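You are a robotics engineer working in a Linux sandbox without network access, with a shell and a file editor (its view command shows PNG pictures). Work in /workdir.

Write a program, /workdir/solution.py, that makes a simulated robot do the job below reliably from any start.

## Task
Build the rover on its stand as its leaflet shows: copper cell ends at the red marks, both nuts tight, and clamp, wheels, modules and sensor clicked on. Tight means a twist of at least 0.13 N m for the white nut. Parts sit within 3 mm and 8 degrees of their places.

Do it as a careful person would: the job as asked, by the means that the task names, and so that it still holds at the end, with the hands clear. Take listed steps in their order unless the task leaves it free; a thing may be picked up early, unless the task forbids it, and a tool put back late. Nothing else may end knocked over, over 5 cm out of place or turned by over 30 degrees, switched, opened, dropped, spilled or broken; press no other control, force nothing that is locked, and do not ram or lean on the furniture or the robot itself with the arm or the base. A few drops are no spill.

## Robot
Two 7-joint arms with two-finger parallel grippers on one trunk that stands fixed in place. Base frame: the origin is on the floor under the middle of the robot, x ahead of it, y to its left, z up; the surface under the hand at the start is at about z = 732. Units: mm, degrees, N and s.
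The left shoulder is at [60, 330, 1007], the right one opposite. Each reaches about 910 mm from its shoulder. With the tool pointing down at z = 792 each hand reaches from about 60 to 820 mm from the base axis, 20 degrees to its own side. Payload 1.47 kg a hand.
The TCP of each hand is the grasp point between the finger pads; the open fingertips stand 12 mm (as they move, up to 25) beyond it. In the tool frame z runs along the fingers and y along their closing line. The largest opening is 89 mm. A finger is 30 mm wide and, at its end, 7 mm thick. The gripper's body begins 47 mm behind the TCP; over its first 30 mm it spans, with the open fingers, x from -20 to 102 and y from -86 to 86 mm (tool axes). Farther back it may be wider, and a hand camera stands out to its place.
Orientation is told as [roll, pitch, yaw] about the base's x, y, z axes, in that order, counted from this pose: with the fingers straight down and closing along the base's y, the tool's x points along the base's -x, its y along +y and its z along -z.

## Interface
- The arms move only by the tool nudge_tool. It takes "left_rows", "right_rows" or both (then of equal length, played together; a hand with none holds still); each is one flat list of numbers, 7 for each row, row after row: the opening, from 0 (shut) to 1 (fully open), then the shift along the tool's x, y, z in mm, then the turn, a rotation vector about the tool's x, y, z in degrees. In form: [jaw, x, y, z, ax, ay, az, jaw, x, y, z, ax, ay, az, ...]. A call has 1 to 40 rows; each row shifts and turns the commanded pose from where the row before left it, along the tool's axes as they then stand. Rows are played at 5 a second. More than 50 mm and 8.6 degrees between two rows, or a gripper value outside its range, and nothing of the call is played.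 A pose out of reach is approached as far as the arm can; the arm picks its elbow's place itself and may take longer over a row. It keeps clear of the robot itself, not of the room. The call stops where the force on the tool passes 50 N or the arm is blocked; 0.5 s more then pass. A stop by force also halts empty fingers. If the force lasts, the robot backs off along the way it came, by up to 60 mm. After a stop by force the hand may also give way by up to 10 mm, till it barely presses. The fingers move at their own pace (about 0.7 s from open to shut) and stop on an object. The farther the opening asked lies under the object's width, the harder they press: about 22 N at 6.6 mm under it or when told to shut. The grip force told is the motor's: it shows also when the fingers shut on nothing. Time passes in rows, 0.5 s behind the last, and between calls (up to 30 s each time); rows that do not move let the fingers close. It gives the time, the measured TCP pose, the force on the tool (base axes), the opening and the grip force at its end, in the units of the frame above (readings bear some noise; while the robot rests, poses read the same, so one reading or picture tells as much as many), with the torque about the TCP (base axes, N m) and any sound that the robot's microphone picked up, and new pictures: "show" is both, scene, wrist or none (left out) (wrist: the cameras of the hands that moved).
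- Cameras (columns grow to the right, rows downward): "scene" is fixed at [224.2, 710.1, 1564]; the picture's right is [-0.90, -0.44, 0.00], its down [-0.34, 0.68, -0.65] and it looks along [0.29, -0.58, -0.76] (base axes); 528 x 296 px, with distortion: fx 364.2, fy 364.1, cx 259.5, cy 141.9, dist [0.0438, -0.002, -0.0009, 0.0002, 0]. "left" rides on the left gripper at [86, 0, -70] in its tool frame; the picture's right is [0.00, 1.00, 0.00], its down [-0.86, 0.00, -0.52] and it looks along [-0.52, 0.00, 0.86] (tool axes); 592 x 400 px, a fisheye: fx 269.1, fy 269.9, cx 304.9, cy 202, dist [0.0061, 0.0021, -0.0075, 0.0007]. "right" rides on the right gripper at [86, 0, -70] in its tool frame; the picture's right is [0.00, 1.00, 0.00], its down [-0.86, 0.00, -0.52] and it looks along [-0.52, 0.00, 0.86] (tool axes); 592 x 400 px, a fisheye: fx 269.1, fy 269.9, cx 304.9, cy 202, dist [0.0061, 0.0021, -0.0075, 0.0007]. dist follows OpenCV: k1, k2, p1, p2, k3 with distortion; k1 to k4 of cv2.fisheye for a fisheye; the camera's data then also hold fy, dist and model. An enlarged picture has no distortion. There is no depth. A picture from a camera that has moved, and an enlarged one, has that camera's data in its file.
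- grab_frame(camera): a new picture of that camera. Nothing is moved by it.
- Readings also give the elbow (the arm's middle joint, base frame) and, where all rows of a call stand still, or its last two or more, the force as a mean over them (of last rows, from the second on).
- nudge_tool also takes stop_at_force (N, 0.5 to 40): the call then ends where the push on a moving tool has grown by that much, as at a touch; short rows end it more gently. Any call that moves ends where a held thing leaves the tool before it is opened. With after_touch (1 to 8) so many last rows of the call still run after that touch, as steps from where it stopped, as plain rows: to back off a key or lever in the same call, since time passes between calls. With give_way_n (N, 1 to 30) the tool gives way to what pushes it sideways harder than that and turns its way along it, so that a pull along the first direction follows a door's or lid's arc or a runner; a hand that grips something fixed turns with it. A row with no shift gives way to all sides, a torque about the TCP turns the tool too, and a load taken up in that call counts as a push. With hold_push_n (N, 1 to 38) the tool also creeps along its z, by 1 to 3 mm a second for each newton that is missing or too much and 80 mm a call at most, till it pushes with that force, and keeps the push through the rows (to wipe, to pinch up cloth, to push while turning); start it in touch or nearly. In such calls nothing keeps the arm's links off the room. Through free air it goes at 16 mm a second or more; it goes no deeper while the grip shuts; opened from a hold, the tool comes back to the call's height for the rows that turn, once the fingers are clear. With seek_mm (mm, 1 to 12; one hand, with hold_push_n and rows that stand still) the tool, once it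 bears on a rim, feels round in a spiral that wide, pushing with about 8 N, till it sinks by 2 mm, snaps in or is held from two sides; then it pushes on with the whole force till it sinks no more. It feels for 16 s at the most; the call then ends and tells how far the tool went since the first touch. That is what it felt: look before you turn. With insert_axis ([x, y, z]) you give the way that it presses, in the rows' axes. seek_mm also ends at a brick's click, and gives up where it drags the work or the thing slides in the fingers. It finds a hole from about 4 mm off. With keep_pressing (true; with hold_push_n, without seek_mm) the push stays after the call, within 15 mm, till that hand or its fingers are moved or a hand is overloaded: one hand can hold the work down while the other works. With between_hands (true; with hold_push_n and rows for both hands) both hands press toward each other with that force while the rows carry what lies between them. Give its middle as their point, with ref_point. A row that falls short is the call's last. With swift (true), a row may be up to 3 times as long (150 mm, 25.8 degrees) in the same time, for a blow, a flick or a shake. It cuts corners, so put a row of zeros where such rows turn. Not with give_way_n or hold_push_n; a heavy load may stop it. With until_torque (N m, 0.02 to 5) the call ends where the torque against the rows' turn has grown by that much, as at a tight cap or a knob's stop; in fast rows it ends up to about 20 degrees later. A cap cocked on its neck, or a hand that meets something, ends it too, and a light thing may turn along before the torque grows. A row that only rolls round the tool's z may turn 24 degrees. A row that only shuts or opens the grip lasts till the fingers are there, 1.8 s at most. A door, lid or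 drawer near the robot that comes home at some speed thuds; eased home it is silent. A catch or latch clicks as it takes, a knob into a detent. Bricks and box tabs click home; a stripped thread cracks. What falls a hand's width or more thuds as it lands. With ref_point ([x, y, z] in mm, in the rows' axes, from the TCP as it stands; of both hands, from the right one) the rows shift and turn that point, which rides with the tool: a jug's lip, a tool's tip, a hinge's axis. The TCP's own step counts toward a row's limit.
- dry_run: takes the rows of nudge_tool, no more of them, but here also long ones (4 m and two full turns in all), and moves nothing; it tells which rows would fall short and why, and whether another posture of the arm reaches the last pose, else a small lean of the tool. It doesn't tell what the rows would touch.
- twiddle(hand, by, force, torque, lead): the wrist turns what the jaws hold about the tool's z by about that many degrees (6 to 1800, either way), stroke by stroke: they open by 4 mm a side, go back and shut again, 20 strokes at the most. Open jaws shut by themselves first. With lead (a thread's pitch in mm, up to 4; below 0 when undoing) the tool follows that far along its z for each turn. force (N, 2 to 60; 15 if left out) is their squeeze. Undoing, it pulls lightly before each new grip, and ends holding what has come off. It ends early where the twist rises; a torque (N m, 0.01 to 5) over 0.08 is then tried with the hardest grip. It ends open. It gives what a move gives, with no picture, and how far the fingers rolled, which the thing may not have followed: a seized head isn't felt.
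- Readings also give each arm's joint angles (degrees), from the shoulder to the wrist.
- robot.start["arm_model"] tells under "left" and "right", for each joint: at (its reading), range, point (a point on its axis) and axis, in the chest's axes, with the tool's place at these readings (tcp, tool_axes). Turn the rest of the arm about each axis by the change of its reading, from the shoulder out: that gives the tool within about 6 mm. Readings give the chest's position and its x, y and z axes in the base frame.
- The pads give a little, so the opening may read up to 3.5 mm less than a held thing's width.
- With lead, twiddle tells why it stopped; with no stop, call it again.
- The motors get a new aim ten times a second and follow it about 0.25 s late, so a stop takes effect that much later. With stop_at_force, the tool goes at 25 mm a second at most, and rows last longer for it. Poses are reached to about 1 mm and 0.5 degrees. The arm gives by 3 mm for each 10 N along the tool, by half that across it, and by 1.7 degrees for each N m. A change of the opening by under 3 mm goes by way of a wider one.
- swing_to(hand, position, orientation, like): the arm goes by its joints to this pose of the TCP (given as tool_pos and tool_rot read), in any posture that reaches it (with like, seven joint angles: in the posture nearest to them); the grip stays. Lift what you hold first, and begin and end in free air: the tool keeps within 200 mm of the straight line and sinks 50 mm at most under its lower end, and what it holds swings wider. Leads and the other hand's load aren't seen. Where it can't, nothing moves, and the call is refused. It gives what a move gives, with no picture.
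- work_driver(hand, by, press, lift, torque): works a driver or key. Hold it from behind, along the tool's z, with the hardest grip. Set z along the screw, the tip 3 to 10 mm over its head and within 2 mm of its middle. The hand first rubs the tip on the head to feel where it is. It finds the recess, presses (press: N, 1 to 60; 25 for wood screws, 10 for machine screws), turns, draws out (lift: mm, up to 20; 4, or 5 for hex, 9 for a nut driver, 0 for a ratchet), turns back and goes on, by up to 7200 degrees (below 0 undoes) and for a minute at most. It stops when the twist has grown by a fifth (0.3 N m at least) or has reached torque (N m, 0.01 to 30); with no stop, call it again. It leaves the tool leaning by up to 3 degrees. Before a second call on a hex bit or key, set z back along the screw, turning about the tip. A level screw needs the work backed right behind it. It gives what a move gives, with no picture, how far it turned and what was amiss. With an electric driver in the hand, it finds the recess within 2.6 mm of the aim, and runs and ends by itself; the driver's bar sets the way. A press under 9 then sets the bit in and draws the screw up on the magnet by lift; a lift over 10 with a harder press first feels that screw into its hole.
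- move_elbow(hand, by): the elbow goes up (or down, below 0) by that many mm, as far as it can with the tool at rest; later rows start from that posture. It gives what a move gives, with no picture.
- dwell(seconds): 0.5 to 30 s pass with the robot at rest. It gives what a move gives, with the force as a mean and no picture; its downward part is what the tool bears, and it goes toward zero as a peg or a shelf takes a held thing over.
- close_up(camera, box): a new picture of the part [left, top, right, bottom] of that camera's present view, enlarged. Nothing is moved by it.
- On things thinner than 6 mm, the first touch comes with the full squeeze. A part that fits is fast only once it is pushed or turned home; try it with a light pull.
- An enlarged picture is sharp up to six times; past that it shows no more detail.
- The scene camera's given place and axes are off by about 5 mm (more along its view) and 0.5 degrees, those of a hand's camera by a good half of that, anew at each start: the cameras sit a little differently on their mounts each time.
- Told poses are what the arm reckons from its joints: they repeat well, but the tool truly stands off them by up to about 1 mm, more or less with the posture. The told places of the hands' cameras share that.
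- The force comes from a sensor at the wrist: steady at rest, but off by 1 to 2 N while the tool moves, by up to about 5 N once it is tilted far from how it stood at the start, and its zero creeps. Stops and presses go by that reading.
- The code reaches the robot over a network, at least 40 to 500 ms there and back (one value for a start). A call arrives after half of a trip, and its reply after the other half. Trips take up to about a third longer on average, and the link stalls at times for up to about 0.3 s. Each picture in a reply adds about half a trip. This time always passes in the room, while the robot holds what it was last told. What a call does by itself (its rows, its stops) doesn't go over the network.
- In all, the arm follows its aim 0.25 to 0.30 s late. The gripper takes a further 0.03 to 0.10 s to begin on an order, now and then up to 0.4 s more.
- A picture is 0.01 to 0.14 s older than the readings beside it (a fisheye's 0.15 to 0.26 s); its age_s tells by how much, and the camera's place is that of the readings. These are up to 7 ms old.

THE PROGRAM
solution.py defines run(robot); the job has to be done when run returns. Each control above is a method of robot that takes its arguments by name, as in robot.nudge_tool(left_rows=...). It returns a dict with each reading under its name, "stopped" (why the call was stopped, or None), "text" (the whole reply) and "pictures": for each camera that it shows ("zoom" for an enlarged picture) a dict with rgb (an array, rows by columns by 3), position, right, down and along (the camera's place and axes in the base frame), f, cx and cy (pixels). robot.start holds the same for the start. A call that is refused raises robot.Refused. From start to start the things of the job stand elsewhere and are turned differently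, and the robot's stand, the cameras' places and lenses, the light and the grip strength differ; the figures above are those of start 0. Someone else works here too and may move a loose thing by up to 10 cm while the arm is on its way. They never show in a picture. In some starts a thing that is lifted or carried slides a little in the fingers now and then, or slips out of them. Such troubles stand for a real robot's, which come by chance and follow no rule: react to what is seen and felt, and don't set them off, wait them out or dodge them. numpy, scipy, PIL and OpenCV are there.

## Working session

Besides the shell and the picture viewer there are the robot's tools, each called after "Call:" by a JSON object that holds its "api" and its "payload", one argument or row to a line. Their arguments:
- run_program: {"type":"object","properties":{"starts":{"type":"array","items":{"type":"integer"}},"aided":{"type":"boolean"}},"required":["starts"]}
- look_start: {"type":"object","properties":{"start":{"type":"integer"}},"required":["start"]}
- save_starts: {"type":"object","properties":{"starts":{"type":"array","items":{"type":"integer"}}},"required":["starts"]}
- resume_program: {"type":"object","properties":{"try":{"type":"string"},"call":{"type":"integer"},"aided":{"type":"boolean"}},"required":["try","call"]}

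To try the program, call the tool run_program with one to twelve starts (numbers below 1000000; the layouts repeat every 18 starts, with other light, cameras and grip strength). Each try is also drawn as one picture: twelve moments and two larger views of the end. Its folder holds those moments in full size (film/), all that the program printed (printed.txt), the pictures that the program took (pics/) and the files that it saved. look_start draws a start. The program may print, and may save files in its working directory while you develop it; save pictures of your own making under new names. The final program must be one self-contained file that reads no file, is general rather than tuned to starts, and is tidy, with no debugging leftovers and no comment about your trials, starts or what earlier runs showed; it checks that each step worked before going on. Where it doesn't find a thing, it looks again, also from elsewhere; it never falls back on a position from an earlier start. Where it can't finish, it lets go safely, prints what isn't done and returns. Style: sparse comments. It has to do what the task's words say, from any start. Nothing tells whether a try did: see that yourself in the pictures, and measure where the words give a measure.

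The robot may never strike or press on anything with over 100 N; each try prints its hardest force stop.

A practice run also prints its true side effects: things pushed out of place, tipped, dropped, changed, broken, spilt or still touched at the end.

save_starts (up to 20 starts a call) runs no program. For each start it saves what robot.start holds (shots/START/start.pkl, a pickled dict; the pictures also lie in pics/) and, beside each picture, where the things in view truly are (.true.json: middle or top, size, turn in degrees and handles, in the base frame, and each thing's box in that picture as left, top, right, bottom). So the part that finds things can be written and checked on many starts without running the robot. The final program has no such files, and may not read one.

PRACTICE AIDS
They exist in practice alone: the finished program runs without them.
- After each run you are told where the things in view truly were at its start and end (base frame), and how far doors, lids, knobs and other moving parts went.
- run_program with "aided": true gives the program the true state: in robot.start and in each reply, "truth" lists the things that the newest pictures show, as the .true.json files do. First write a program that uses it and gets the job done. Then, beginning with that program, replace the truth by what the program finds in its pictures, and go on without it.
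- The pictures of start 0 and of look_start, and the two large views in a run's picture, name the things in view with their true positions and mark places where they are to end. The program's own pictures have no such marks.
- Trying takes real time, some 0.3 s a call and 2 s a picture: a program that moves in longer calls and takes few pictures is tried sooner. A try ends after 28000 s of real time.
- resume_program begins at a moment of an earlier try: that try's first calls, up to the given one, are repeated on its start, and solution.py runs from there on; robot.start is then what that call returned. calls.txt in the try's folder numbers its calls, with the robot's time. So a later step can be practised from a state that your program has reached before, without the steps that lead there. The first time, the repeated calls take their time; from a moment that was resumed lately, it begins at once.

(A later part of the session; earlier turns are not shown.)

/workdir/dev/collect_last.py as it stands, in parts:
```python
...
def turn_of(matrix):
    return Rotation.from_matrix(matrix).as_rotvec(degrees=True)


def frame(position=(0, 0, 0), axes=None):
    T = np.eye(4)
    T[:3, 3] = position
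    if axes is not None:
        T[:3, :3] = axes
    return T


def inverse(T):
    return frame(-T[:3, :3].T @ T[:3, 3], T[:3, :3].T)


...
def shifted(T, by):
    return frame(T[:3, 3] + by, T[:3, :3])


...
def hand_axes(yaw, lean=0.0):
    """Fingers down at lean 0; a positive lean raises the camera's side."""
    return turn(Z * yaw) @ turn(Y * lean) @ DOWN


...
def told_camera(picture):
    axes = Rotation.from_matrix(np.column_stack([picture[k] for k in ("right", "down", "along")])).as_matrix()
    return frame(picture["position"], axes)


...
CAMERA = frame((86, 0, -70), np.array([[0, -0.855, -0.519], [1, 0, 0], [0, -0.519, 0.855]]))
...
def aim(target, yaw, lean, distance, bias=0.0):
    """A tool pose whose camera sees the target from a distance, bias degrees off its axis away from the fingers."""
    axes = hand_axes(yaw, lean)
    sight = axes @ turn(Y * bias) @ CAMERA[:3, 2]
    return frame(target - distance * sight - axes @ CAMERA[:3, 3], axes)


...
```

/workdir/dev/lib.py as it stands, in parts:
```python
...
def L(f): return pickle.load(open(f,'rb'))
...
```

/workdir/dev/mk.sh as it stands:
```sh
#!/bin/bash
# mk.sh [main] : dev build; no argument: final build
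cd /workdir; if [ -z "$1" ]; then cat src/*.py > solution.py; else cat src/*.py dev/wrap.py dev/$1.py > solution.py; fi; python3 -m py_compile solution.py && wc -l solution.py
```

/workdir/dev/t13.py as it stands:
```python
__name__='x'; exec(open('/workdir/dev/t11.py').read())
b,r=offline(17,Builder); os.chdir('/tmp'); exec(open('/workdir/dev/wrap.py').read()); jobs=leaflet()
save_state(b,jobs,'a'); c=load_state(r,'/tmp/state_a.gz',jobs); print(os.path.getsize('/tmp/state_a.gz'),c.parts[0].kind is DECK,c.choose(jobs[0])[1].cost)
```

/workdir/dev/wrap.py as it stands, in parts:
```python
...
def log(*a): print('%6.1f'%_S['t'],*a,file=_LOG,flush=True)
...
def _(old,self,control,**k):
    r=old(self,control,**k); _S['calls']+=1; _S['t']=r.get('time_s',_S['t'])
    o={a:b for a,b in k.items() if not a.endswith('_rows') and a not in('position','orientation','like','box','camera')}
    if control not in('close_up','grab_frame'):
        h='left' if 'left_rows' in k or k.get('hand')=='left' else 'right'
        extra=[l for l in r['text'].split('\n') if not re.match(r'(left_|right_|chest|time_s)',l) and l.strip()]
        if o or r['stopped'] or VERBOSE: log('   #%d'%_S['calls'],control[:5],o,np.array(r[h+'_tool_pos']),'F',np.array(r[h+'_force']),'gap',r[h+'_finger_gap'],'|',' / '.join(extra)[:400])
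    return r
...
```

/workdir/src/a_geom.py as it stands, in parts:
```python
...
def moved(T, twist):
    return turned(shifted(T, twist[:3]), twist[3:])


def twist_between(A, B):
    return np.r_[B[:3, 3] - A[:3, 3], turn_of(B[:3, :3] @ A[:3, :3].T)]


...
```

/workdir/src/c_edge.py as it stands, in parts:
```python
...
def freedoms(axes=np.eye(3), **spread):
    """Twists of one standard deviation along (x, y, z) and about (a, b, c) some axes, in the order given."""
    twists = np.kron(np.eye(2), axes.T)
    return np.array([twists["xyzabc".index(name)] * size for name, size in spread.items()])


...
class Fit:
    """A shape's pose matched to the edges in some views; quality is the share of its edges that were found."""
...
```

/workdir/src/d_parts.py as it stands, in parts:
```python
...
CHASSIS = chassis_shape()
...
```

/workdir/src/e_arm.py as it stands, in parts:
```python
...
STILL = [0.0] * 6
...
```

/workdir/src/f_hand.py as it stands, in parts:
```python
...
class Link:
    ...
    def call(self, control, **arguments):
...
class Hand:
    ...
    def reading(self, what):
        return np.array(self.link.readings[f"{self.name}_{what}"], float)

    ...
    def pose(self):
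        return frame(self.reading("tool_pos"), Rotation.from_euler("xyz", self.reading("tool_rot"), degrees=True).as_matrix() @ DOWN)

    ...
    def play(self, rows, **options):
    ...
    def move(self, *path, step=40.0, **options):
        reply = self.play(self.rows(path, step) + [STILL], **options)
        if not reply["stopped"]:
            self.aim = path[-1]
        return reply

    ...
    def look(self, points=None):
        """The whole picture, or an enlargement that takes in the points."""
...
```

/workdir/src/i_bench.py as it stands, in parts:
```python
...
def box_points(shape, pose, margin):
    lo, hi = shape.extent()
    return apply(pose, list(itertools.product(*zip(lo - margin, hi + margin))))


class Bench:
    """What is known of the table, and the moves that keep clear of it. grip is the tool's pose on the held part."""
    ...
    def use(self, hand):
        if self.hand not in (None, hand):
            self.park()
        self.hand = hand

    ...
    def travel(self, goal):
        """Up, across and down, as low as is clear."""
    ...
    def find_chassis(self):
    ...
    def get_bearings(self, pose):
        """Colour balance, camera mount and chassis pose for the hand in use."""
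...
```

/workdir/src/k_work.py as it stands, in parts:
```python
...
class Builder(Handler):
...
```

```bash
cd /workdir; cut -c1-420 runs/010_start8/log.txt | sed 's/  */ /g' | tail -n +3
```

```text
 30.0 bearings right mount [ 0.16 1.32 2.41 0.06 -0.03 -0.02] chassis [600.8 -50.15 755.64] [ 0.06 0.09 -90.06] [1.01 1. 0.96]
 72.9 bearings left mount [ 0.39 4.72 6.22 -0.18 -0.02 0.02] chassis [600.07 -48.85 758.21] [ -0.02 0.12 -90.02] [1.05 1. 0.93]
 90.7 search [('deck', 742, 45, 745), ('wheel', 568, 195, 740), ('wheel', 470, 177, 740), ('motor', 704, 215, 749), ('motor', 722, 161, 749), ('holder', 452, 1, 739), ('cell', 472, -193, 742), ('cell', 426, -101, 742), ('cell', 472, -153, 742), ('cell', 474, -75, 742), ('driver', 642, -191, 742), ('controller', 660, -263, 739), ('nut', 542, -247, 739), ('nut', 454, -253, 739), ('sensor', 710, -199, 746), ('clamp', 6
 90.7 ===== left motor #44 cpu 10
 99.0 inspect motor [723.07 160.89 748.63] up [0. 0. 1.] moved [1. 2.1] [0.66, 0.62] v001
 99.0 PICK #46 motor left cost 5.1 w 64 open 77 lean -25 ('to', 50, array([532., 97., 742.]))
 102.9 confirm [-0.36 0.17 -0.05 0.03 0.01 0.07] [0.75, 0.63, 0.69] v002
 107.9 #50 nudge {'stop_at_force': 5} [723.3 169.6 759.6] F [0.4 0.3 0.2] gap 76.8 | left joints allow a turn about the tool's z of: [290.0, -100.0]
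 111.4 picked gap 64.0 force 21.7
 119.2 held [ 1.99 -0.12 -0.52 0.05 0.57 -0.29] [0.67, 0.68] v003
 123.5 #56 nudge {'stop_at_force': 3} [545.5 118.6 759.1] F [0.3 0.4 2.3] gap 64.0 | left joints allow a turn about the tool's z of: [90.0, -310.0]
 134.8 inspect motor [542.15 114.07 743.04] up [ 0. -1. 0.02] moved [2. 1.3] [0.68, 0.66] v004
 134.8 PICK #60 motor left cost 0.0 w 18 open 31 lean 0 
 141.4 confirm [-0.65 -0.08 0.11 -0.22 0.33 0.29] [0.74, 0.66, 0.74] v005
 146.2 #64 nudge {'stop_at_force': 5} [539.4 106.8 765.9] F [0.2 0. 0.7] gap 30.4 | left joints allow a turn about the tool's z of: [210.0, -220.0]
 149.4 picked gap 18.1 force 23.7
 153.0 held [ 0.72 0.15 0.2 -0.07 0.24 -0.14] [0.67, 0.67] v006
 153.0 base [-0.03 0.28 0.1 -0. -0. 0.14] [0.71] v007
 160.0 lined [ 0.67 0.69 -0.1 -0.17 0.15 -0.24] 4 goal [633.17 -0.51 801.1 ]
 162.3 #73 nudge {'stop_at_force': 5} [633.4 -1.4 795.2] F [-0.3 0.4 0.8] gap 18.1 | left joints allow a turn about the tool's z of: [130.0, -260.0] / stopped in row 7 (left hand): the force on the tool changed by as much as was asked; the commanded pose now lies on the row's line, as far along as the tool got
 166.0 attached 3.1012890637956274
 166.0 verify [ 0.35 -1.31 0.2 2.67 -2.6 0.47] [0.7] v008
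 166.0 ===== right motor #76 cpu 13
 170.8 inspect motor [703. 212.11 748.71] up [-0. 0. 1.] moved [3.2 1.4] [0.65, 0.63] v009
 170.8 PICK #78 motor left cost 5.0 w 64 open 77 lean 60 ('to', -15, array([540., 127., 742.]))
 176.1 confirm [ 0.23 0.48 -0.07 -0.05 0.03 0.17] [0.7, 0.59, 0.64] v010
 181.2 #82 nudge {'stop_at_force': 5} [701.2 223.6 756.9] F [-0.2 0.2 0.5] gap 76.8 | left joints allow a turn about the tool's z of: [50.0, -310.0]
 184.4 picked gap 64.0 force 21.7
 188.4 held [ 1.5 -0.04 -0.77 0.18 -0.13 -0.16] [0.79, 0.8] v011
 192.7 #88 nudge {'stop_at_force': 3} [540.5 104.4 761.2] F [-0.2 0.1 2.5] gap 64.0 | left joints allow a turn about the tool's z of: [140.0, -270.0]
 199.1 inspect motor [540.19 107.1 742.91] up [-0.01 1. 0.01] moved [4.2 0.9] [0.64, 0.63] v012
 199.1 PICK #92 motor left cost 0.0 w 18 open 31 lean -1 
 203.3 confirm [-0.21 -0.02 0.21 0.49 -0.13 0.56] [0.74, 0.66, 0.73] v013
 208.0 #96 nudge {'stop_at_force': 5} [542.3 114.1 765.8] F [-0.2 0.2 0.3] gap 30.8 | left joints allow a turn about the tool's z of: [240.0, -190.0]
 211.3 picked gap 18.1 force 23.4
 215.9 held [ 0.95 0.04 -0.16 0.06 0.38 -0.08] [0.71, 0.72] v014
 215.9 base [-0.15 -0.59 0.04 -0. -0. 0.8 ] [0.68] v015
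 222.8 lined [-0.33 0.29 -0.34 0.19 0.14 -0.04] 4 goal [565.87 -1.71 801.56]
 225.5 #105 nudge {'stop_at_force': 5} [566.7 -2.5 794.8] F [-0.2 0.4 1.1] gap 18.1 | left joints allow a turn about the tool's z of: [150.0, -260.0] / stopped in row 9 (left hand): the force on the tool changed by as much as was asked; the commanded pose now lies on the row's line, as far along as the tool got
 229.0 attached 2.2381123724582905
 229.0 verify [ 0.88 1.23 -0.47 -1.04 -2.28 -0.06] [0.69] v016
 229.0 ===== clamp #108 cpu 16
 237.3 inspect clamp [643.67 102.59 736.71] up [-0.07 -0. 1. ] moved [ 3.2 178. ] [0.89, 0.89] v017
 237.3 PICK #110 clamp left cost 0.2 w 16 open 29 lean 0 
 245.5 confirm [ 1.01 -0.51 -0.04 0.19 -4.09 -0.03] [0.93, 0.78, 0.92] v018
 250.1 #114 nudge {'stop_at_force': 5} [645. 91.4 759.4] F [-0.3 0.3 0.4] gap 28.9 | left joints allow a turn about the tool's z of: [140.0, -260.0]
 253.3 picked gap 16.0 force 24.0
 257.5 held [ 0.84 0.06 0.67 0.05 0.04 -0.06] [0.74, 0.75] v019
 257.5 base [-0.24 1.11 0.07 0. 0. -0.31] [0.65] v020
 264.3 lined [-0.2 -0.5 0.05 -0.28 -0.24 -0.17] 4 goal [614.2 2.2 818.95]
 266.4 #123 nudge {'stop_at_force': 5} [614.3 2.6 816.1] F [-0.7 0.3 1.1] gap 16.0 | left joints allow a turn about the tool's z of: [220.0, -170.0] / stopped in row 6 (left hand): the force on the tool changed by as much as was asked; the commanded pose now lies on the row's line, as far along as the tool got
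 270.5 #124 nudge {'hold_push_n': 10, 'insert_axis': [0.005415676524934085, 0.005820050839045791, 0.9999683982286681], 'seek_mm': 3} [612.9 2.5 809.6] F [-0.7 0. 1.7] gap 16.0 | left joints allow a turn about the tool's z of: [220.0, -170.0] / the left tool went since the first touch: [-1.7, 0.2, -6.6] / stopped in row 6 (left hand): it sank and bears again, or is held from two sides; the commanded pose is no
 272.7 #125 nudge {'hold_push_n': 20, 'insert_axis': [0.003658293581207563, -0.009871100089135559, 0.999944587600285]} [613.3 1.9 808.7] F [-9.8 5.7 20.1] gap 16.0 | left joints allow a turn about the tool's z of: [220.0, -170.0]
 278.5 attached 1.7534459901680144
 278.5 verify [-0.18 0.72 1.21 -0.13 -1.83 -0.73] [0.89] v021
 278.5 ===== left wheel #129 cpu 17
 285.5 inspect wheel [569.03 193.68 740.19] up [ 0. -0. 1.] moved [1.8 0. ] [0.88, 0.88] v022
 285.5 PICK #131 wheel left cost 4.3 w 56 open 69 lean -30 ('to', 60, array([576., 164., 760.]))
 290.4 confirm [-0.33 -0.31 -0.08 -0.03 0.09 -0. ] [0.82, 0.86, 0.81] v023
 295.0 #135 nudge {'stop_at_force': 5} [569.5 192.9 762.3] F [-0.2 0.3 0.7] gap 68.8 | left joints allow a turn about the tool's z of: [130.0, -290.0]
 298.3 picked gap 56.0 force 21.9
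 302.4 held [ 1.21 -0.01 0.69 -0.03 -0.14 0.02] [0.78, 0.78] v024
 306.8 #141 nudge {'stop_at_force': 3} [591.2 190.1 760.2] F [0.1 0.6 0.2] gap 56.0 | left joints allow a turn about the tool's z of: [80.0, -320.0]
 314.4 inspect wheel [579.99 170.89 760.15] up [ 1. -0. 0.] moved [1.2 0.2] [0.66, 0.67] v025
 314.4 PICK #145 wheel left cost 0.0 w 56 open 69 lean 0 
 320.6 confirm [ 0.08 -0. 0.09 -0.18 0.02 -0. ] [0.73, 0.72, 0.76] v026
 325.6 #149 nudge {'stop_at_force': 5} [582.7 174.2 775.5] F [-0.2 0.5 0.3] gap 68.8 | left joints allow a turn about the tool's z of: [290.0, -130.0]
 328.9 picked gap 55.7 force 21.0
 332.2 held [ 2.06 0.06 0.49 0. -0.32 -0.1 ] [0.75, 0.75] v027
 332.2 base [-0.38 0.32 0.02 0. 0. -0.03] [0.68] v028
 339.3 lined [-0.13 -0.02 -0.43 0.17 -0.09 0.44] 4 goal [675.17 22.38 784.07]
 342.6 #158 nudge {'stop_at_force': 5} [661.6 22.8 784.1] F [-0.3 0.2 0.6] gap 55.7 | left joints allow a turn about the tool's z of: [220.0, -170.0]
 344.8 #159 nudge {'hold_push_n': 20, 'insert_axis': [-0.9999752038026105, 0.005556176032939553, 0.004326741015958275]} [657.3 23.6 788.4] F [19.1 -3.6 -2.7] gap 55.7 | left joints allow a turn about the tool's z of: [220.0, -170.0] / heard: snap
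 350.7 attached -4.8742367981099575
 350.7 verify [ 0.44 -6.13 0.24 -0.55 -0.01 -0.19] [0.38] v029
 350.7 ===== right wheel #163 cpu 22
 356.9 inspect wheel [472.02 176.97 740.21] up [0. 0. 1.] moved [2. 0.] [0.85, 0.85] v030
 356.9 PICK #165 wheel left cost 4.4 w 56 open 69 lean -30 ('to', 60, array([536., 164., 760.]))
 361.8 confirm [ 0.11 -0.17 -0.02 -0.04 -0.04 0. ] [0.82, 0.84, 0.84] v031
 366.5 #169 nudge {'stop_at_force': 5} [472.8 176. 762. ] F [0.2 0.6 0.5] gap 68.8 | left joints allow a turn about the tool's z of: [270.0, -160.0]
 369.8 picked gap 55.3 force 21.2
 376.5 held [ 1.53 -0.01 -0.01 0.17 -0.2 -0.1 ] [0.78, 0.79] v032
 380.8 #175 nudge {'stop_at_force': 3} [553.1 190.7 760.3] F [0.9 0.3 1.7] gap 55.3 | left joints allow a turn about the tool's z of: [90.0, -330.0]
 392.6 inspect wheel [544.08 170.22 760.17] up [ 1. -0. -0.] moved [2.9 0.6] [0.73, 0.74] v033
 392.6 PICK #179 wheel left cost 0.0 w 56 open 69 lean 0 
 400.9 confirm [ 0.49 -0.05 -0.09 -0.17 0.04 -0. ] [0.61, 0.65, 0.64] v034
 406.0 #183 nudge {'stop_at_force': 5} [548.5 176.8 775.6] F [-0.2 0.5 0.5] gap 69.5 | left joints allow a turn about the tool's z of: [110.0, -320.0]
 410.1 picked gap 54.0 force 23.6
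 415.2 held [0. 0. 0. 0. 0. 0.] [0.36, 0.38] v035
 415.2 TROUBLE the wheel sits askew in the fingers
 422.8 inspect wheel [531.82 22.37 774.8 ] up [-0.01 1. 0.01] moved [0. 0.] [0.36, 0.41] v036
 422.8 TROUBLE the wheel is not where it was
 433.7 #195 swing {'hand': 'left'} [ 380.2 420.2 1050.1] F [-0.1 0.6 0.7] gap 88.7 | 
```

```bash
cd /workdir; python3 - <<'EOF'
p='/workdir/dev/wrap.py'; s=open(p).read()
s=s.replace("r'(left_|right_|chest|time_s)'","r'(left_|right_|chest|time_s|\\w+ joints allow)'")
s=s.replace("o={a:b for a,b in k.items() if not a.endswith('_rows') and a not in('position','orientation','like','box','camera')}","o=' '.join('%s=%s'%(a[:5],b) for a,b in k.items() if not a.endswith('_rows') and a not in('position','orientation','like','box','camera','insert_axis'))")
s=s.replace("' / '.join(extra)[:400]","re.sub(r'; the commanded pose.*|the force on the tool changed by|as much as was|\\(\\w+ hand\\)','',' / '.join(extra))[:400]")
open(p,'w').write(s)
EOF
f(){ sed "s/  */ /g; s/| [a-z]* joints allow[^]]*\]//; s/, 'insert_axis[^]]*\]//; s/; the commanded pose.*//; s/the force on the tool changed by as much as was asked/FORCE/" $1 | cut -c1-330; }
f runs/010_start17/log.txt | tail -n +3 | grep -v search | head -48; f runs/010_start3/log.txt | tail -n +3 | grep -v search
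```

```text
 24.8 bearings right mount [ 2.31 -0.77 -1.45 -0.02 0.14 0. ] chassis [501.97 -50.07 754.49] [ 0.07 0.04 -89.94] [1.07 1. 0.87]
 59.4 bearings left mount [ 1.43 -0.1 -0.37 -0.04 0.07 -0.01] chassis [500.32 -49.85 758.39] [ 0.04 0.04 -89.92] [1.04 1. 0.9 ]
 71.8 ===== holder #44 cpu 10
 80.8 inspect holder [346.9 26.81 739.54] up [0. 0. 1.] moved [11.8 89.5] [0.81, 0.81] v001
 80.8 PICK #46 holder left cost 0.1 w 58 open 71 lean 0 
 84.3 confirm [-0.07 0.08 0.13 -0.07 -0.16 -0.12] [0.77, 0.78, 0.76] v002
 87.9 #50 nudge {'stop_at_force': 5} [347.1 27.2 760.3] F [ 0. 0.2 -0.1] gap 70.7 
 90.5 picked gap 58.0 force 17.9
 97.0 held [ 0.68 0.16 0.02 0.46 -0.02 -0.04] [0.53, 0.53] v003
 97.0 base [-0.53 -0.19 -0.16 -0. -0. 0.02] [0.67] v004
 102.1 lined [ 0.33 0.11 -0.14 -0.07 -0.04 0.03] 4 goal [500.33 -74.19 792.96]
 104.3 #59 nudge {'stop_at_force': 5} [500.2 -74.3 786.2] F [-0.6 -1.2 1.7] gap 58.0 
 107.1 attached 0.24038956241099796
 107.1 verify [-0.99 -0.85 -0.23 0.05 -0.24 0.02] [0.68] v005
 107.1 ===== cell 1 #62 cpu 11
 112.0 inspect cell [391.18 -56.64 744.24] up [0. 0.15 0.99] moved [2.3 8.8] [0.75, 0.8] v006
 112.0 PICK #64 cell left cost 0.5 w 50 open 63 lean 0 
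 115.0 confirm [ 0.46 0.41 -1.03 0.36 0. 0.24] [0.8, 0.88, 0.79] v007
 118.5 #68 nudge {'stop_at_force': 5} [393.1 -53.6 766.8] F [0. 0. 0.1] gap 62.8 
 121.3 picked gap 48.8 force 16.7
 126.8 held [-0.25 -0.53 0.58 -0.08 0. -0.09] [0.86, 0.87] v008
 126.8 base [-1.74 -0.9 -0.38 0. 0. -0.08] [0.51] v009
 131.9 lined [-0.27 -0.05 0.58 0.25 0.12 0.08] 4 goal [498.93 -47.75 805.78]
 134.1 #77 nudge {'stop_at_force': 5} [499. -47.3 796.4] F [-0.1 0. -0.3] gap 48.8 
 136.9 attached 0.11467461901524073
 136.9 verify [-0.48 -1.01 0.84 -0.06 0. 0.27] [0.82] v010
 136.9 ===== cell 2 #80 cpu 12
 143.0 inspect cell [ 370.4 -192.96 745.14] up [-0. 0.01 1. ] moved [3.4 6.1] [0.84, 0.84] v011
 143.0 PICK #82 cell left cost 0.9 w 50 open 63 lean 0 
 145.8 confirm [-0.3 -0.26 -0.62 -0.19 -0. 0.14] [0.84, 0.9, 0.83] v012
 149.3 #86 nudge {'stop_at_force': 5} [ 370.5 -192.9 768.6] F [0. 0.2 0. ] gap 62.8 
 151.9 picked gap 48.8 force 16.5
 158.6 held [-0.73 0.63 0.61 0.42 0. -0.23] [0.8, 0.82] v013
 158.6 base [-1.1 -0.99 -0.18 0. 0. -0.03] [0.57] v014
 163.6 lined [-0.61 0.96 -0.34 -0.05 -0.08 0.18] 4 goal [499.99 -65.54 806.16]
 166.0 #95 nudge {'stop_at_force': 5} [500. -65.6 796.2] F [ 0. 0.1 -0.7] gap 48.8 
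 168.8 attached -0.464694433996754
 168.8 verify [-0.91 -1.15 0.71 0.18 -0.01 0.37] [0.82] v015
 168.8 ===== cell 3 #98 cpu 14
 174.4 inspect cell [ 370.22 -153.08 744.36] up [0. 0. 1.] moved [6.5 8.4] [0.81, 0.81] v016
 174.4 PICK #100 cell left cost 3.6 w 14 open 27 lean 0 ('to', 0, array([360., 70., 739.]))
 178.5 confirm [-0.22 -0.18 -0.54 -0.07 -0. 0.05] [0.81, 0.78, 0.78] v017
 182.1 #104 nudge {'stop_at_force': 5} [ 370.7 -152.7 764.2] F [-0.2 0.5 -0.2] gap 27.5 
 184.6 picked gap 14.0 force 19.4
 188.5 held [ 0.12 -0.05 -0.14 0. 0.26 0.1 ] [0.71, 0.71] v018
 191.8 #110 nudge {'stop_at_force': 3} [360.5 70.5 759.5] F [ 0.2 0. -0.1] gap 14.0  / stopped in row 6 (left hand): FORCE
 197.7 inspect cell [359.73 70.58 739.48] up [0. 0. 1.] moved [1.1 0.2] [0.81, 0.81] v019
 197.7 PICK #114 cell left cost 0.2 w 50 open 63 lean 0 
 24.8 bearings right mount [-0.3 1.09 2.42 -0.05 0.2 0.12] chassis [501.6 0.57 758.24] [ -0.02 -0.01 -90.14] [1.04 1. 0.98]
 58.8 bearings left mount [ 0.55 4.74 7.02 -0.3 -0.01 -0.03] chassis [500.76 -1.08 759.72] [ -0.07 -0.05 -90.1 ] [1.01 1. 0.97]
 71.2 ===== deck #44 cpu 10
 77.7 inspect deck [640.05 -18.66 748.09] up [ 0. -0. 1.] moved [2.3 1.1] [0.38, 0.6] v001
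 77.7 PICK #46 deck left cost 0.0 w 14 open 27 lean 0 
 81.3 confirm [-0.14 0.1 0.53 0.32 0.15 -0.05] [0.6, 0.62, 0.58] v002
 84.8 #50 nudge {'stop_at_force': 5} [638.5 -20.9 773.1] F [-0.2 0. 0.4] gap 27.0 
 87.5 picked gap 15.6 force 26.9
 90.5 held [ 0.8 0.41 0.7 -0.04 1.12 -0.02] [0.5, 0.49] v003
 90.5 base [-0.15 0.1 -0.08 0. -0. 0.01] [0.61] v004
 95.7 lined [-0.36 0.25 -0.48 -0.21 -0.21 -0.26] 4 goal [500.34 -41.55 826.72]
 98.7 #59 nudge {'stop_at_force': 5} [500.8 -41.7 813.4] F [-0.3 -0.3 0.6] gap 15.6  / stopped in row 13 (left hand): FORCE
 101.9 attached 0.6836390197832336
 101.9 verify [0.56 1.69 0.15 0.06 0.2 0.11] [0.54] v005
 101.9 ===== rear nut #62 cpu 11
 111.3 inspect nut [ 441.71 -188.46 739.25] up [ 0. -0. 1.] moved [2.3 0. ] [0.89, 0.89] v006
 111.3 PICK #66 nut right cost 0.0 w 21 open 34 lean 0 
 114.2 confirm [-0.29 -0.32 0. -0. -0.01 0. ] [0.89, 0.83, 0.89] v007
 117.7 #70 nudge {'stop_at_force': 5} [ 441. -188.4 767.1] F [ 0.1 -0.3 -0.4] gap 33.4 
 120.3 picked gap 20.9 force 24.7
 123.6 held [ 0.97 -0.2 1.42 0.21 -0.64 -0. ] [0.77, 0.79] v008
 123.6 base [ 0.99 0.19 -0.08 0. -0. 0.21] [0.75] v009
 128.9 lined [ 0.15 0.29 -0.42 0.19 0.24 0.26] 4 goal [502.65 26.79 829.58]
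 131.0 #79 nudge {'stop_at_force': 5} [501.9 27.1 824.1] F [-0.8 0. -0.1] gap 20.9  / stopped in row 8 (right hand): FORCE
 191.3 #80 twidd {'hand': 'right', 'by': 1080, 'force': 15, 'torque': 0.2, 'lead': 0.8} [502.7 27. 824.3] F [ 0.2 -0.3 -0.3] gap 31.5 | fingers rolled: 1010.0 / strokes: 7
 260.5 #81 twidd {'hand': 'right', 'by': 1080, 'force': 15, 'torque': 0.2, 'lead': 0.8} [502.4 27. 821.4] F [ 0. -0.2 -0.4] gap 31.5 | fingers rolled: 940.0 / strokes: 6
 294.0 #82 twidd {'hand': 'right', 'by': 1080, 'force': 15, 'torque': 0.2, 'lead': 0.8} [503.2 26.8 821.9] F [-0.4 -0.4 -0.4] gap 31.9 | fingers rolled: 239.0 / strokes: 4 / stopped: the twist at the wrist rose to the torque asked for
 297.2 attached 3.3227978890643044
 297.2 verify [ 0.08 0.58 0.98 -0.03 -1.49 0. ] [0.79] v010
 297.2 ===== front nut #85 cpu 13
 300.9 inspect nut [ 482.56 -273.74 739.25] up [-0. -0. 1.] moved [1.6 0. ] [0.9, 0.9] v011
 300.9 PICK #87 nut right cost 0.5 w 21 open 34 lean 0 
 303.3 confirm [ 0.12 -0.37 -0. 0. -0.03 0. ] [0.89, 0.83, 0.89] v012
 306.7 #91 nudge {'stop_at_force': 5} [ 482.2 -274.8 767.2] F [-0.3 -0.5 -0.1] gap 33.8 
 309.6 picked gap 20.9 force 24.5
 312.9 #94 nudge {} [ 495.7 -118.6 844.3] F [-0.5 0.6 -0.9] gap 10.6  / stopped in row 14 (right hand): the held thing left the tool
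 312.9 REACH [ 5.02 43.19 -9.09 0.18 0.03 -19.14] [500.72 -75.41 835.21] [ 20.5 12.3 5.6 123.4 -2. 44.3 8.4] (array([[ 30.02, 17.24, -0.02, 118.1 , -0.02, 44.67, 30.17]]), array([0.])) 8, 1282.0]
right joints allow a turn about the tool's z of: [170.0, -190.0]
chest position: [0.1, 0.2, 1006.9]
chest axes: [[1.0, 0.0002, -0.0001], [-0.0002, 1.0, -0.0002], [0.0001, 0.0002, 1.0]]
stopped in row 14 (right hand): the held thing left the tool
 312.9 TROUBLE the right hand did not arrive (stopped in row 14 (right hand): the held thing left the tool
 319.8 inspect nut [ 496.39 -118.47 816.35] up [ 0. -0. 1.] moved [0. 0.] [0.22, 0.26] v013
 319.8 TROUBLE the nut is not where it was
 321.4 ===== driver #99 cpu 14
 329.3 inspect driver [ 507.02 -145.07 742.38] up [-0. -0. 1.] moved [2.3 7.8] [0.83, 0.83] v014
 329.3 PICK #101 driver right cost 3.7 w 19 open 32 lean -20 ('to', -20, array([ 601., -161., 734.]))
 333.4 confirm [ 0.21 1. -0.02 -0.03 0.02 -0.06] [0.89, 0.67, 0.89] v015
 337.0 #105 nudge {'stop_at_force': 5} [ 510. -152.8 764.2] F [-0.4 -0.3 -0.4] gap 31.9 
 339.6 picked gap 19.4 force 22.4
 342.9 held [ 1.62 -0.46 0.91 -0.35 -1.55 0.12] [0.78, 0.79] v016
 346.1 #111 nudge {'stop_at_force': 3} [ 604.8 -169.1 763.8] F [-0.2 -0.2 -0.2] gap 19.4 
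 351.8 inspect driver [ 600.48 -161.12 742.42] up [0.01 0. 1. ] moved [0.9 0.4] [0.81, 0.81] v017
 351.8 PICK #115 driver right cost 0.0 w 36 open 49 lean 0 
 357.6 confirm [-0.31 0.37 0.01 -0.11 0.85 0.05] [0.79, 0.71, 0.79] v018
 361.1 #119 nudge {'stop_at_force': 5} [ 599.8 -162.3 760.7] F [-0.3 -0.3 -0.3] gap 48.6 
 363.9 picked gap 36.1 force 25.3
 367.0 held [ 1.12 -0.25 0.82 -0.13 0.73 0.01] [0.72, 0.72] v019
 367.0 base [-0.3 0.57 -0.11 -0. 0. -0.06] [0.63] v020
 372.1 lined [ 0.23 -0.17 0.54 -0.29 -0.23 0.09] 4 goal [501.93 -6.97 823.44]
 374.6 #128 nudge {'stop_at_force': 5} [501.6 -6.9 815.6] F [-0.2 0.5 0.1] gap 36.1  / heard: snap / stopped in row 9 (right hand): FORCE
 376.4 #129 nudge {'hold_push_n': 20} [501.8 -6.7 815.5] F [-8.8 -7.3 20.4] gap 36.1 
 380.6 attached 1.5650060704211723
 380.6 verify [-0.88 0.85 0.44 -0.11 0.08 -0.1 ] [0.86] v021
 380.6 ===== controller #133 cpu 17
 388.8 inspect controller [ 494.97 -229.58 739.12] up [-0. 0. 1.] moved [1.7 4.1] [0.87, 0.85] v022
 388.8 PICK #135 controller right cost 1.2 w 36 open 49 lean 12 
 396.8 confirm [-0.39 0.15 0.1 -0.06 -0.09 -0.1 ] [0.89, 0.84, 0.88] v023
 400.3 #139 nudge {'stop_at_force': 5} [ 494.6 -235.9 762.9] F [-0.3 -0.1 -0.1] gap 48.6 
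 402.9 picked gap 36.1 force 24.2
 409.8 held [ 0.22 -0.27 0.69 -0.15 0.87 0.07] [0.8, 0.8] v024
 409.8 base [-0.08 0.38 -0.1 -0. 0. -0.08] [0.71] v025
 414.9 lined [-0.23 -0.64 0.28 0.31 0.13 0.07] 4 goal [502.17 -34.14 825.88]
 416.6 #148 nudge {'stop_at_force': 5} [501.6 -33.8 822.1] F [-0.3 -0.4 -0.8] gap 36.1  / stopped in row 6 (right hand): FORCE
 421.0 #149 nudge {'hold_push_n': 10, 'seek_mm': 3} [501.2 -33.7 817.1] F [ 0. -0.5 -0.5] gap 36.1  / the right tool went since the first touch: [-0.5, -0.1, -4.0] / heard: snap / stopped in row 6 (right hand): it sank and bears again, or is held from two sides
 422.8 #150 nudge {'hold_push_n': 20} [501.7 -33.4 816.6] F [-8.2 -6.9 20.7] gap 36.1 
 427.7 attached 0.21912343077869423
 427.7 verify [ 0.44 0.7 0.4 -0.05 -2.25 -0.93] [0.88] v026
 427.7 ===== sensor #154 cpu 18
 427.7 TROUBLE the sensor cannot be taken where it lies
 440.3 TROUBLE the sensor cannot be taken where it lies
 460.1 #159 swing {'hand': 'right'} [ 380.1 -420. 1049.8] F [ 0. -0.3 -0.6] gap 88.9 | 
```

```bash
cd /workdir; cat > dev/t16.py <<'EOF'
exec(open('/workdir/dev/lib.py').read())
class Rb: pass
for s in (0,3,8,17,5):
    r=Rb(); r.start=L(f'shots/{s}/start.pkl'); b=Bench(r)
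    for h in b.hands:
        D_=inverse(h.pose)@told_camera(r.start['pictures'][h.name]); print(s,h.name,D_[:3,3],turn_of(CAMERA[:3,:3].T@D_[:3,:3]))
EOF
python3 dev/t16.py
```

```text
0 left [ 86.32  -0.45 -69.95] [-0.01 -0.01  0.12]
0 right [ 85.7   0.3 -69.4] [0.   0.06 0.06]
3 left [ 86.5  -0.5 -69.6] [ 0.07 -0.06  0.07]
3 right [ 85.86   0.6  -69.3 ] [ 0.12 -0.11  0.05]
8 left [ 87.72   0.75 -69.25] [ 0.12  0.03 -0.03]
8 right [ 86.4   -1.15 -69.3 ] [ 0.15  0.1  -0.03]
17 left [ 86.9   -0.18 -69.9 ] [ 0.14 -0.01 -0.02]
17 right [ 85.48  -0.4  -69.25] [0.16 0.01 0.  ]
5 left [ 86.52   0.82 -69.85] [0.1  0.01 0.05]
5 right [ 86.58  -0.8  -69.25] [ 0.17  0.04 -0.03]
```

```bash
cd /workdir; cat > dev/main2.py <<'EOF'
VERBOSE=False
def main(robot):
    b=Builder(robot); pose=b.find_chassis(); rng=np.random.default_rng(0)
    for h in b.hands[::-1]:
        b.use(h); h.opening=0
        for yaw,lean in ((170,25),(100,-20),(30,0)):
            b.travel(frame(pose[:3,3]+(0,0,110),hand_axes(h.side*yaw,lean))); v=h.look(); D=inverse(h.pose)@v.told; log('cam',D[:3,3],turn_of(CAMERA[:3,:3].T@D[:3,:3]))
        for yaw in (90,180):
            spot=frame(np.r_[pose[:2,3]+(0,-25),758+24+10],hand_axes(h.side*yaw)); b.travel(spot)
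            h.play([STILL]*6,hold_push_n=4); log('touch',h.pose[2,3]-758)
            h.move(shifted(h.aim,10*Z))
        top=shifted(spot,60*Z)
        for mode in ('plain','gain','bob','side'):
          for rep in range(2):
            h.move(shifted(top,np.r_[rng.uniform(-30,30,2),20]),top); goal=shifted(top,np.r_[rng.uniform(-1.5,1.5,2),-4]); out=[]
            for k in range(5):
                e=twist_between(h.pose,goal); aim=moved(h.aim,e*(0.6 if mode=='gain' and k else 1))
                if mode=='bob': h.move(shifted(aim,6*Z),shifted(aim,6*Z),aim,step=3)
                elif mode=='side': h.move(shifted(aim,(3,3,3)),shifted(aim,(3,3,3)),aim,step=3)
                else: h.move(aim)
                out.append(twist_between(h.pose,goal)[:2].round(1))
            e=twist_between(h.pose,goal); a=twist_between(h.pose,h.aim)
            dr=[]
            for k in range(2): h.move(shifted(h.aim,-4*Z),step=1.3); dr.append(twist_between(h.pose,goal)[:2].round(1))
            log(mode,*out,'rot',e[3:].round(1),'aim-pose',a[:3].round(1),'down',*dr)
EOF
dev/mk.sh main2
```

```text
1725 solution.py
```

Call:
{"api": "run_program", "payload": {
  "starts": [8]
}}

```text
start 8: the program ran to its end; ended at 168 s after 86 calls; force stops 0; side effects: none; picture: runs/011_start8/film.png
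truly, at the start (base frame, mm): gear motor middle [724.0, 160.0, 749.0], turned -177.0 degrees; gear motor middle [704.0, 211.0, 749.0], turned 9.0 degrees; battery holder middle [457.0, -5.0, 739.0], turned -30.0 degrees; dry cell middle [471.0, -77.0, 744.0], turned -90.0 degrees; dry cell middle [423.0, -102.0, 739.0], turned 114.0 degrees; dry cell middle [471.0, -153.0, 744.0], turned -90.0 degrees; dry cell middle [471.0, -193.0, 744.0], turned -90.0 degrees; deck board middle [742.0, 44.0, 744.0], turned -96.0 degrees; motor clamp middle [644.0, 102.0, 736.0], turned -173.0 degrees; rover wheel middle [473.0, 176.0, 740.0], turned -97.0 degrees; rover wheel middle [570.0, 193.0, 740.0], turned 136.0 degrees; white nut middle [542.0, -248.0, 739.0], turned 39.0 degrees; white nut middle [454.0, -253.0, 739.0], turned -43.0 degrees; driver module middle [643.0, -191.0, 742.0], turned 74.0 degrees; controller module middle [658.0, -263.0, 739.0], turned -145.0 degrees; range sensor middle [708.0, -199.0, 746.0], turned -20.0 degrees
truly, at the end (base frame, mm): gear motor middle [724.0, 160.0, 749.0], turned -177.0 degrees; gear motor middle [704.0, 211.0, 749.0], turned 9.0 degrees; battery holder middle [457.0, -5.0, 739.0], turned -30.0 degrees; dry cell middle [471.0, -77.0, 744.0], turned -90.0 degrees; dry cell middle [423.0, -102.0, 739.0], turned 114.0 degrees; dry cell middle [471.0, -153.0, 744.0], turned -90.0 degrees; dry cell middle [471.0, -193.0, 744.0], turned -90.0 degrees; deck board middle [742.0, 44.0, 744.0], turned -96.0 degrees; motor clamp middle [644.0, 102.0, 736.0], turned -173.0 degrees; rover wheel middle [473.0, 176.0, 740.0], turned -97.0 degrees; rover wheel middle [570.0, 193.0, 740.0], turned 136.0 degrees; white nut middle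 [542.0, -248.0, 739.0], turned 39.0 degrees; white nut middle [454.0, -253.0, 739.0], turned -43.0 degrees; driver module middle [643.0, -191.0, 742.0], turned 74.0 degrees; controller module middle [658.0, -263.0, 739.0], turned -145.0 degrees; range sensor middle [708.0, -199.0, 746.0], turned -20.0 degrees
CRASH     ~^^^^^^^^^^^^^^^^^
  File "solution.py", line 1695, in _
    try: return old(self,*path,**k)
                ~~~^^^^^^^^^^^^^^^^
  File "solution.py", line 794, in reach
    raise Trouble(f"the {self.name} hand did not arrive ({stopped})")
<run_path>.Trouble: the left hand did not arrive (None)
```

```bash
cd /workdir; sed 's/  */ /g' runs/011_start8/log.txt | cut -c1-330 | head -26
```

```text
 2.6 #1 swing hand=left [ 379.5 420.1 1049.7] F [0.2 0. 0.1] gap 88.7 | 
 5.4 #2 swing hand=right [ 380.1 -420. 1050.1] F [ 0.5 -0.2 0.2] gap 88.7 | 
 13.3 cam [ 85.72 0.94 -69.02] [ 0.05 -0.04 -0.08]
 17.9 cam [ 85.62 -0.01 -68.69] [ 0.13 -0.02 -0.08]
 22.0 cam [ 85.98 -0.75 -69.15] [ 0.09 0.02 -0.06]
 27.9 #12 nudge hold_=4 [604.5 -72.7 782.4] F [-0.2 0.1 2.4] gap 0.0 | 
 27.9 touch 24.399999999999977
 35.5 #15 nudge hold_=4 [604.9 -72.5 782.3] F [-1.1 -0.7 3.4] gap 0.0 | 
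 35.5 touch 24.299999999999955
 49.4 plain [0. 0.1] [0.1 0. ] [0.1 0. ] [0.2 0. ] [ 0. -0.3] rot [ 0. -0.1 0. ] aim-pose [1.3 0.6 1.8] down [-0.2 -0.3] [-0.2 -0.3]
 61.8 plain [-0.9 -0.3] [0.4 1. ] [ 0.5 -0.4] [-0.8 -0.5] [0.4 0.7] rot [-0. -0.1 0.1] aim-pose [0.9 0.9 2.5] down [0.3 0.4] [0.2 0.3]
 74.1 gain [-0.8 0. ] [ 0.5 -0.1] [ 0.4 -0.1] [-0.6 -0.3] [0.3 0.3] rot [0.5 0.5 0.1] aim-pose [1.2 0.6 2.1] down [-0.2 0.2] [-0.1 0. ]
 86.6 gain [ 0.1 -0.4] [0.2 0.6] [ 0.2 -0.7] [0.2 0.7] [-0. -0.6] rot [0. 0. 0.] aim-pose [1. 0.3 2.7] down [-0.4 -0.6] [ 0.2 -0.1]
 102.9 bob [-0. -0.5] [0.2 0.7] [-0.8 -0.5] [0.6 0.2] [-0.4 0.2] rot [0. 0. 0.] aim-pose [0.4 0.9 2.7] down [-0.2 0.1] [0.1 0.2]
 119.9 bob [-0.1 -0.1] [-0.2 -0.2] [-0.2 0.8] [ 0.2 -0.4] [ 0.2 -0.2] rot [0. 0. 0.] aim-pose [0.6 0.6 3. ] down [ 0.2 -0.3] [ 0. -0.5]
 136.2 side [-0.8 -0.2] [ 0.6 -0.1] [-0.6 0.1] [ 0.1 -0.6] [0.2 0.3] rot [0. 0. 0.] aim-pose [0.4 0.7 2.2] down [0.1 0.4] [0.2 0.3]
 152.3 side [-0. 0.2] [-0.4 0.1] [ 0.2 -0.2] [-0.1 0.4] [0.1 0.1] rot [0. 0. 0.] aim-pose [0.3 0.9 2.6] down [-0. -0.2] [ 0.1 -0.1]
 162.9 cam [ 86.8 -0.44 -70.34] [ 0.1 -0.02 -0.06]
 168.2 REACH [ 2.2 -0.4 0.6 4.62 1.32 -7.34] [604. -48. 868.] [ 34. 72. 25.8 19.9 -32.4 102.9 -30.9] (array([[ 41.51, 70.15, -8.26, 22.87, -5.72, 100.59, -42.83]]), array([inf])) _gap: 88.7
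right_grasp_force: 0.0
right_joint angles: [-7.5, -29.1, -6.3, 130.6, -3.4, 78.4, -72.6]
right_elbow: [-36.9, -322.9, 1287.9]
left joints allow a turn about the tool's z of: [140.0, -210.0]
chest position: [-0.0, 0.1, 1007.2]
chest axes: [[1.0, 0.0, 0.0], [0.0, 1.0, 0.0], [0.0, 0.0, 1.0]]
 168.2 Traceback (most recent call last):
```

```bash
cd /workdir; cat > dev/main2.py <<'EOF'
VERBOSE=False
def main(robot):
    b=Builder(robot); pose=b.find_chassis(); rng=np.random.default_rng(0); h=b.hand; b.get_bearings(pose); C=h.chassis; out=[]
    def shot(tag):
        v=h.look(box_points(CHASSIS,C,2)); f=Fit(CHASSIS,C,[v],freedoms(x=1,y=1,c=0.3,z=0.01))
        out.append((tag,h.aim.copy(),h.pose,v.tool,C@inverse(f.pose)@v.tool,h.reading('joint angles')))
        log(tag,'aim',h.aim[:3,3]-top[:3,3],'pos-aim',(h.pose-h.aim)[:3,3],'cam-aim',(v.tool-h.aim)[:3,3],'img-aim',(out[-1][4]-h.aim)[:2,3])
    for yaw in (-170,-80,0):
        top=frame(C[:3,3]+(0,0,85),hand_axes(yaw)); b.travel(top); shot('arrive')
        for k in range(8 if yaw==-170 else 2):
            h.move(shifted(h.aim,np.r_[rng.uniform(-1,1,2),0])); shot('small')
        if yaw==-170:
            b.link.call('dwell',seconds=2); shot('dwell')
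        for k in range(4 if yaw==-170 else 2):
            g=shifted(top,np.r_[rng.uniform(-1,1,2),0]); h.move(shifted(g,8*Z),shifted(g,8*Z),g,step=3); shot('bob')
        for k in range(2): h.move(shifted(h.aim,-4*Z),step=1.3); shot('down')
EOF
dev/mk.sh main2
```

```text
1716 solution.py
```

Call:
{"api": "run_program", "payload": {
  "starts": [8]
}}

```text
start 8: the program ran to its end; ended at 114 s after 75 calls; force stops 0; side effects: none; picture: runs/012_start8/film.png
truly, at the start (base frame, mm): gear motor middle [724.0, 160.0, 749.0], turned -177.0 degrees; gear motor middle [704.0, 211.0, 749.0], turned 9.0 degrees; battery holder middle [457.0, -5.0, 739.0], turned -30.0 degrees; dry cell middle [471.0, -77.0, 744.0], turned -90.0 degrees; dry cell middle [423.0, -102.0, 739.0], turned 114.0 degrees; dry cell middle [471.0, -153.0, 744.0], turned -90.0 degrees; dry cell middle [471.0, -193.0, 744.0], turned -90.0 degrees; deck board middle [742.0, 44.0, 744.0], turned -96.0 degrees; motor clamp middle [644.0, 102.0, 736.0], turned -173.0 degrees; rover wheel middle [473.0, 176.0, 740.0], turned -97.0 degrees; rover wheel middle [570.0, 193.0, 740.0], turned 136.0 degrees; white nut middle [542.0, -248.0, 739.0], turned 39.0 degrees; white nut middle [454.0, -253.0, 739.0], turned -43.0 degrees; driver module middle [643.0, -191.0, 742.0], turned 74.0 degrees; controller module middle [658.0, -263.0, 739.0], turned -145.0 degrees; range sensor middle [708.0, -199.0, 746.0], turned -20.0 degrees
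truly, at the end (base frame, mm): gear motor middle [724.0, 160.0, 749.0], turned -177.0 degrees; gear motor middle [704.0, 211.0, 749.0], turned 9.0 degrees; battery holder middle [457.0, -5.0, 739.0], turned -30.0 degrees; dry cell middle [471.0, -77.0, 744.0], turned -90.0 degrees; dry cell middle [423.0, -102.0, 739.0], turned 114.0 degrees; dry cell middle [471.0, -153.0, 744.0], turned -90.0 degrees; dry cell middle [471.0, -193.0, 744.0], turned -90.0 degrees; deck board middle [742.0, 44.0, 744.0], turned -96.0 degrees; motor clamp middle [644.0, 102.0, 736.0], turned -173.0 degrees; rover wheel middle [473.0, 176.0, 740.0], turned -97.0 degrees; rover wheel middle [570.0, 193.0, 740.0], turned 136.0 degrees; white nut middle [542.0, -248.0, 739.0], turned 39.0 degrees; white nut middle [454.0, -253.0, 739.0], turned -43.0 degrees; driver module middle [643.0, -191.0, 742.0], turned 74.0 degrees; controller module middle [658.0, -263.0, 739.0], turned -145.0 degrees; range sensor middle [708.0, -199.0, 746.0], turned -20.0 degrees
```

```bash
cd /workdir; sed 's/  */ /g' runs/012_start8/log.txt | cut -c1-330 | tail -n +3 | head -46
```

```text
 30.0 bearings right mount [ 0.13 1.39 2.25 0.07 -0.02 -0.02] chassis [600.73 -50.08 755.88] [ 0.06 0.09 -90.06] [1.01 1. 0.96]
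 35.9 arrive aim [0. 0. 0.] pos-aim [-0.13 -0.42 -0.38] cam-aim [ 0.36 -1.19 -1.26] img-aim [ 0.24 -0.99]
 37.9 small aim [ 0.27 -0.46 0. ] pos-aim [ 0.8 0.24 -0.18] cam-aim [ 1.19 -0.74 -1.27] img-aim [ 0.98 -0.51]
 39.9 small aim [-0.64 -1.43 0. ] pos-aim [-0.09 -0.29 -0.68] cam-aim [ 0.7 -0.88 -1.36] img-aim [ 0.47 -0.77]
 41.8 small aim [-0.02 -0.6 0. ] pos-aim [ 0.49 0.28 -0.48] cam-aim [ 0.97 -0.78 -1.46] img-aim [ 0.87 -0.62]
 43.8 small aim [ 0.2 -0.14 0. ] pos-aim [ 0.17 -0.18 -0.48] cam-aim [ 0.76 -1.23 -1.36] img-aim [ 0.69 -1.08]
 45.8 small aim [0.28 0.73 0. ] pos-aim [ 0.29 0.05 -0.48] cam-aim [ 0.66 -1.22 -1.45] img-aim [ 0.57 -0.97]
 47.8 small aim [ 0.91 -0.27 0. ] pos-aim [ 0.66 -0.05 -0.28] cam-aim [ 1.14 -0.92 -1.56] img-aim [ 0.91 -0.93]
 49.7 small aim [ 1.63 -1.2 0. ] pos-aim [-0.06 -0.12 -0.28] cam-aim [ 0.43 -1.1 -1.46] img-aim [ 0.22 -1. ]
 51.7 small aim [ 2.09 -1.85 0. ] pos-aim [ 0.68 -0.67 -0.58] cam-aim [ 0.87 -1.43 -1.46] img-aim [ 0.81 -1.31]
 55.3 #34 dwell secon=2 [603.4 -52.5 840.3] F [ 0.3 0. -0.1] gap 88.7 | 
 55.3 dwell aim [ 2.09 -1.85 0. ] pos-aim [ 0.58 -0.57 -0.58] cam-aim [ 0.87 -1.43 -1.37] img-aim [ 0.82 -1.29]
 58.5 bob aim [0.73 0.08 0. ] pos-aim [ 0.64 -0. -0.68] cam-aim [ 1.13 -0.88 -1.46] img-aim [ 0.99 -0.79]
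 61.6 bob aim [-0.4 -0.15 0. ] pos-aim [ 0.37 -0.17 -0.68] cam-aim [ 0.66 -0.93 -1.56] img-aim [ 0.65 -1.01]
 64.8 bob aim [-0.94 -0.75 0. ] pos-aim [ 0.01 -0.57 -0.48] cam-aim [ 0.42 -1.34 -1.48] img-aim [ 0.19 -1.2 ]
 68.0 bob aim [0.34 0.29 0. ] pos-aim [ 0.63 -0.22 -0.38] cam-aim [ 1.01 -1. -1.46] img-aim [ 0.88 -0.99]
 70.6 down aim [ 0.34 0.29 -4. ] pos-aim [-0.07 -0.22 -0.58] cam-aim [ 0.34 -0.75 -1.29] img-aim [ 0.29 -0.88]
 73.2 down aim [ 0.34 0.29 -8. ] pos-aim [ 0.03 0.18 -0.98] cam-aim [ 0.64 -0.69 -1.79] img-aim [ 0.42 -0.68]
 77.9 arrive aim [0. 0. 0.] pos-aim [ 0.77 0.58 -0.98] cam-aim [ 0.66 0.17 -1.93] img-aim [ 0.77 -0.08]
 79.9 small aim [ 0.23 -0.23 0. ] pos-aim [ 0.64 0.81 -0.98] cam-aim [ 0.43 0.4 -1.93] img-aim [0.49 0.16]
 81.9 small aim [1.23 0.73 0. ] pos-aim [ 0.54 -0.25 -0.88] cam-aim [ 0.57 -0.96 -1.92] img-aim [ 0.44 -0.74]
 85.1 bob aim [0.37 0.3 0. ] pos-aim [ 0.9 -0.22 -0.48] cam-aim [ 0.94 -0.83 -1.52] img-aim [ 0.8 -0.66]
 88.3 bob aim [ 0.38 -0.22 0. ] pos-aim [ 0.59 0.4 -0.38] cam-aim [ 0.68 -0.12 -1.32] img-aim [ 0.68 -0.19]
 90.9 down aim [ 0.38 -0.22 -4. ] pos-aim [ 0.89 0.3 -0.68] cam-aim [ 1.1 -0.01 -1.62] img-aim [ 0.86 -0.06]
 93.5 down aim [ 0.38 -0.22 -8. ] pos-aim [ 0.89 0.3 -0.98] cam-aim [ 1.09 0. -1.94] img-aim [ 0.98 -0.29]
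 97.9 arrive aim [0. 0. 0.] pos-aim [ 0.77 -0.02 -0.78] cam-aim [ 0.33 -0.83 -1.97] img-aim [ 0.53 -0.68]
 99.9 small aim [-0.73 0.44 0. ] pos-aim [ 1.6 -0.46 -0.68] cam-aim [ 1.06 -1.18 -1.97] img-aim [ 1.28 -1.1 ]
 101.9 small aim [-0.68 0.06 0. ] pos-aim [ 1.55 -0.08 -0.68] cam-aim [ 1.01 -0.8 -1.97] img-aim [ 1.21 -0.74]
 105.1 bob aim [-0.03 0.78 0. ] pos-aim [ 1.2 0. -0.88] cam-aim [ 0.78 -0.71 -1.83] img-aim [ 0.75 -0.86]
 108.3 bob aim [ 0.87 -0.28 0. ] pos-aim [ 1.4 0.16 -0.58] cam-aim [ 0.78 -0.63 -1.74] img-aim [ 0.89 -0.82]
 110.8 down aim [ 0.87 -0.28 -4. ] pos-aim [ 1.2 -0.44 -0.88] cam-aim [ 0.87 -0.86 -1.86] img-aim [ 0.95 -0.98]
 113.4 down aim [ 0.87 -0.28 -8. ] pos-aim [ 1.5 -0.14 -1.28] cam-aim [ 1.02 -0.72 -2.2 ] img-aim [ 1.02 -0.87]
```

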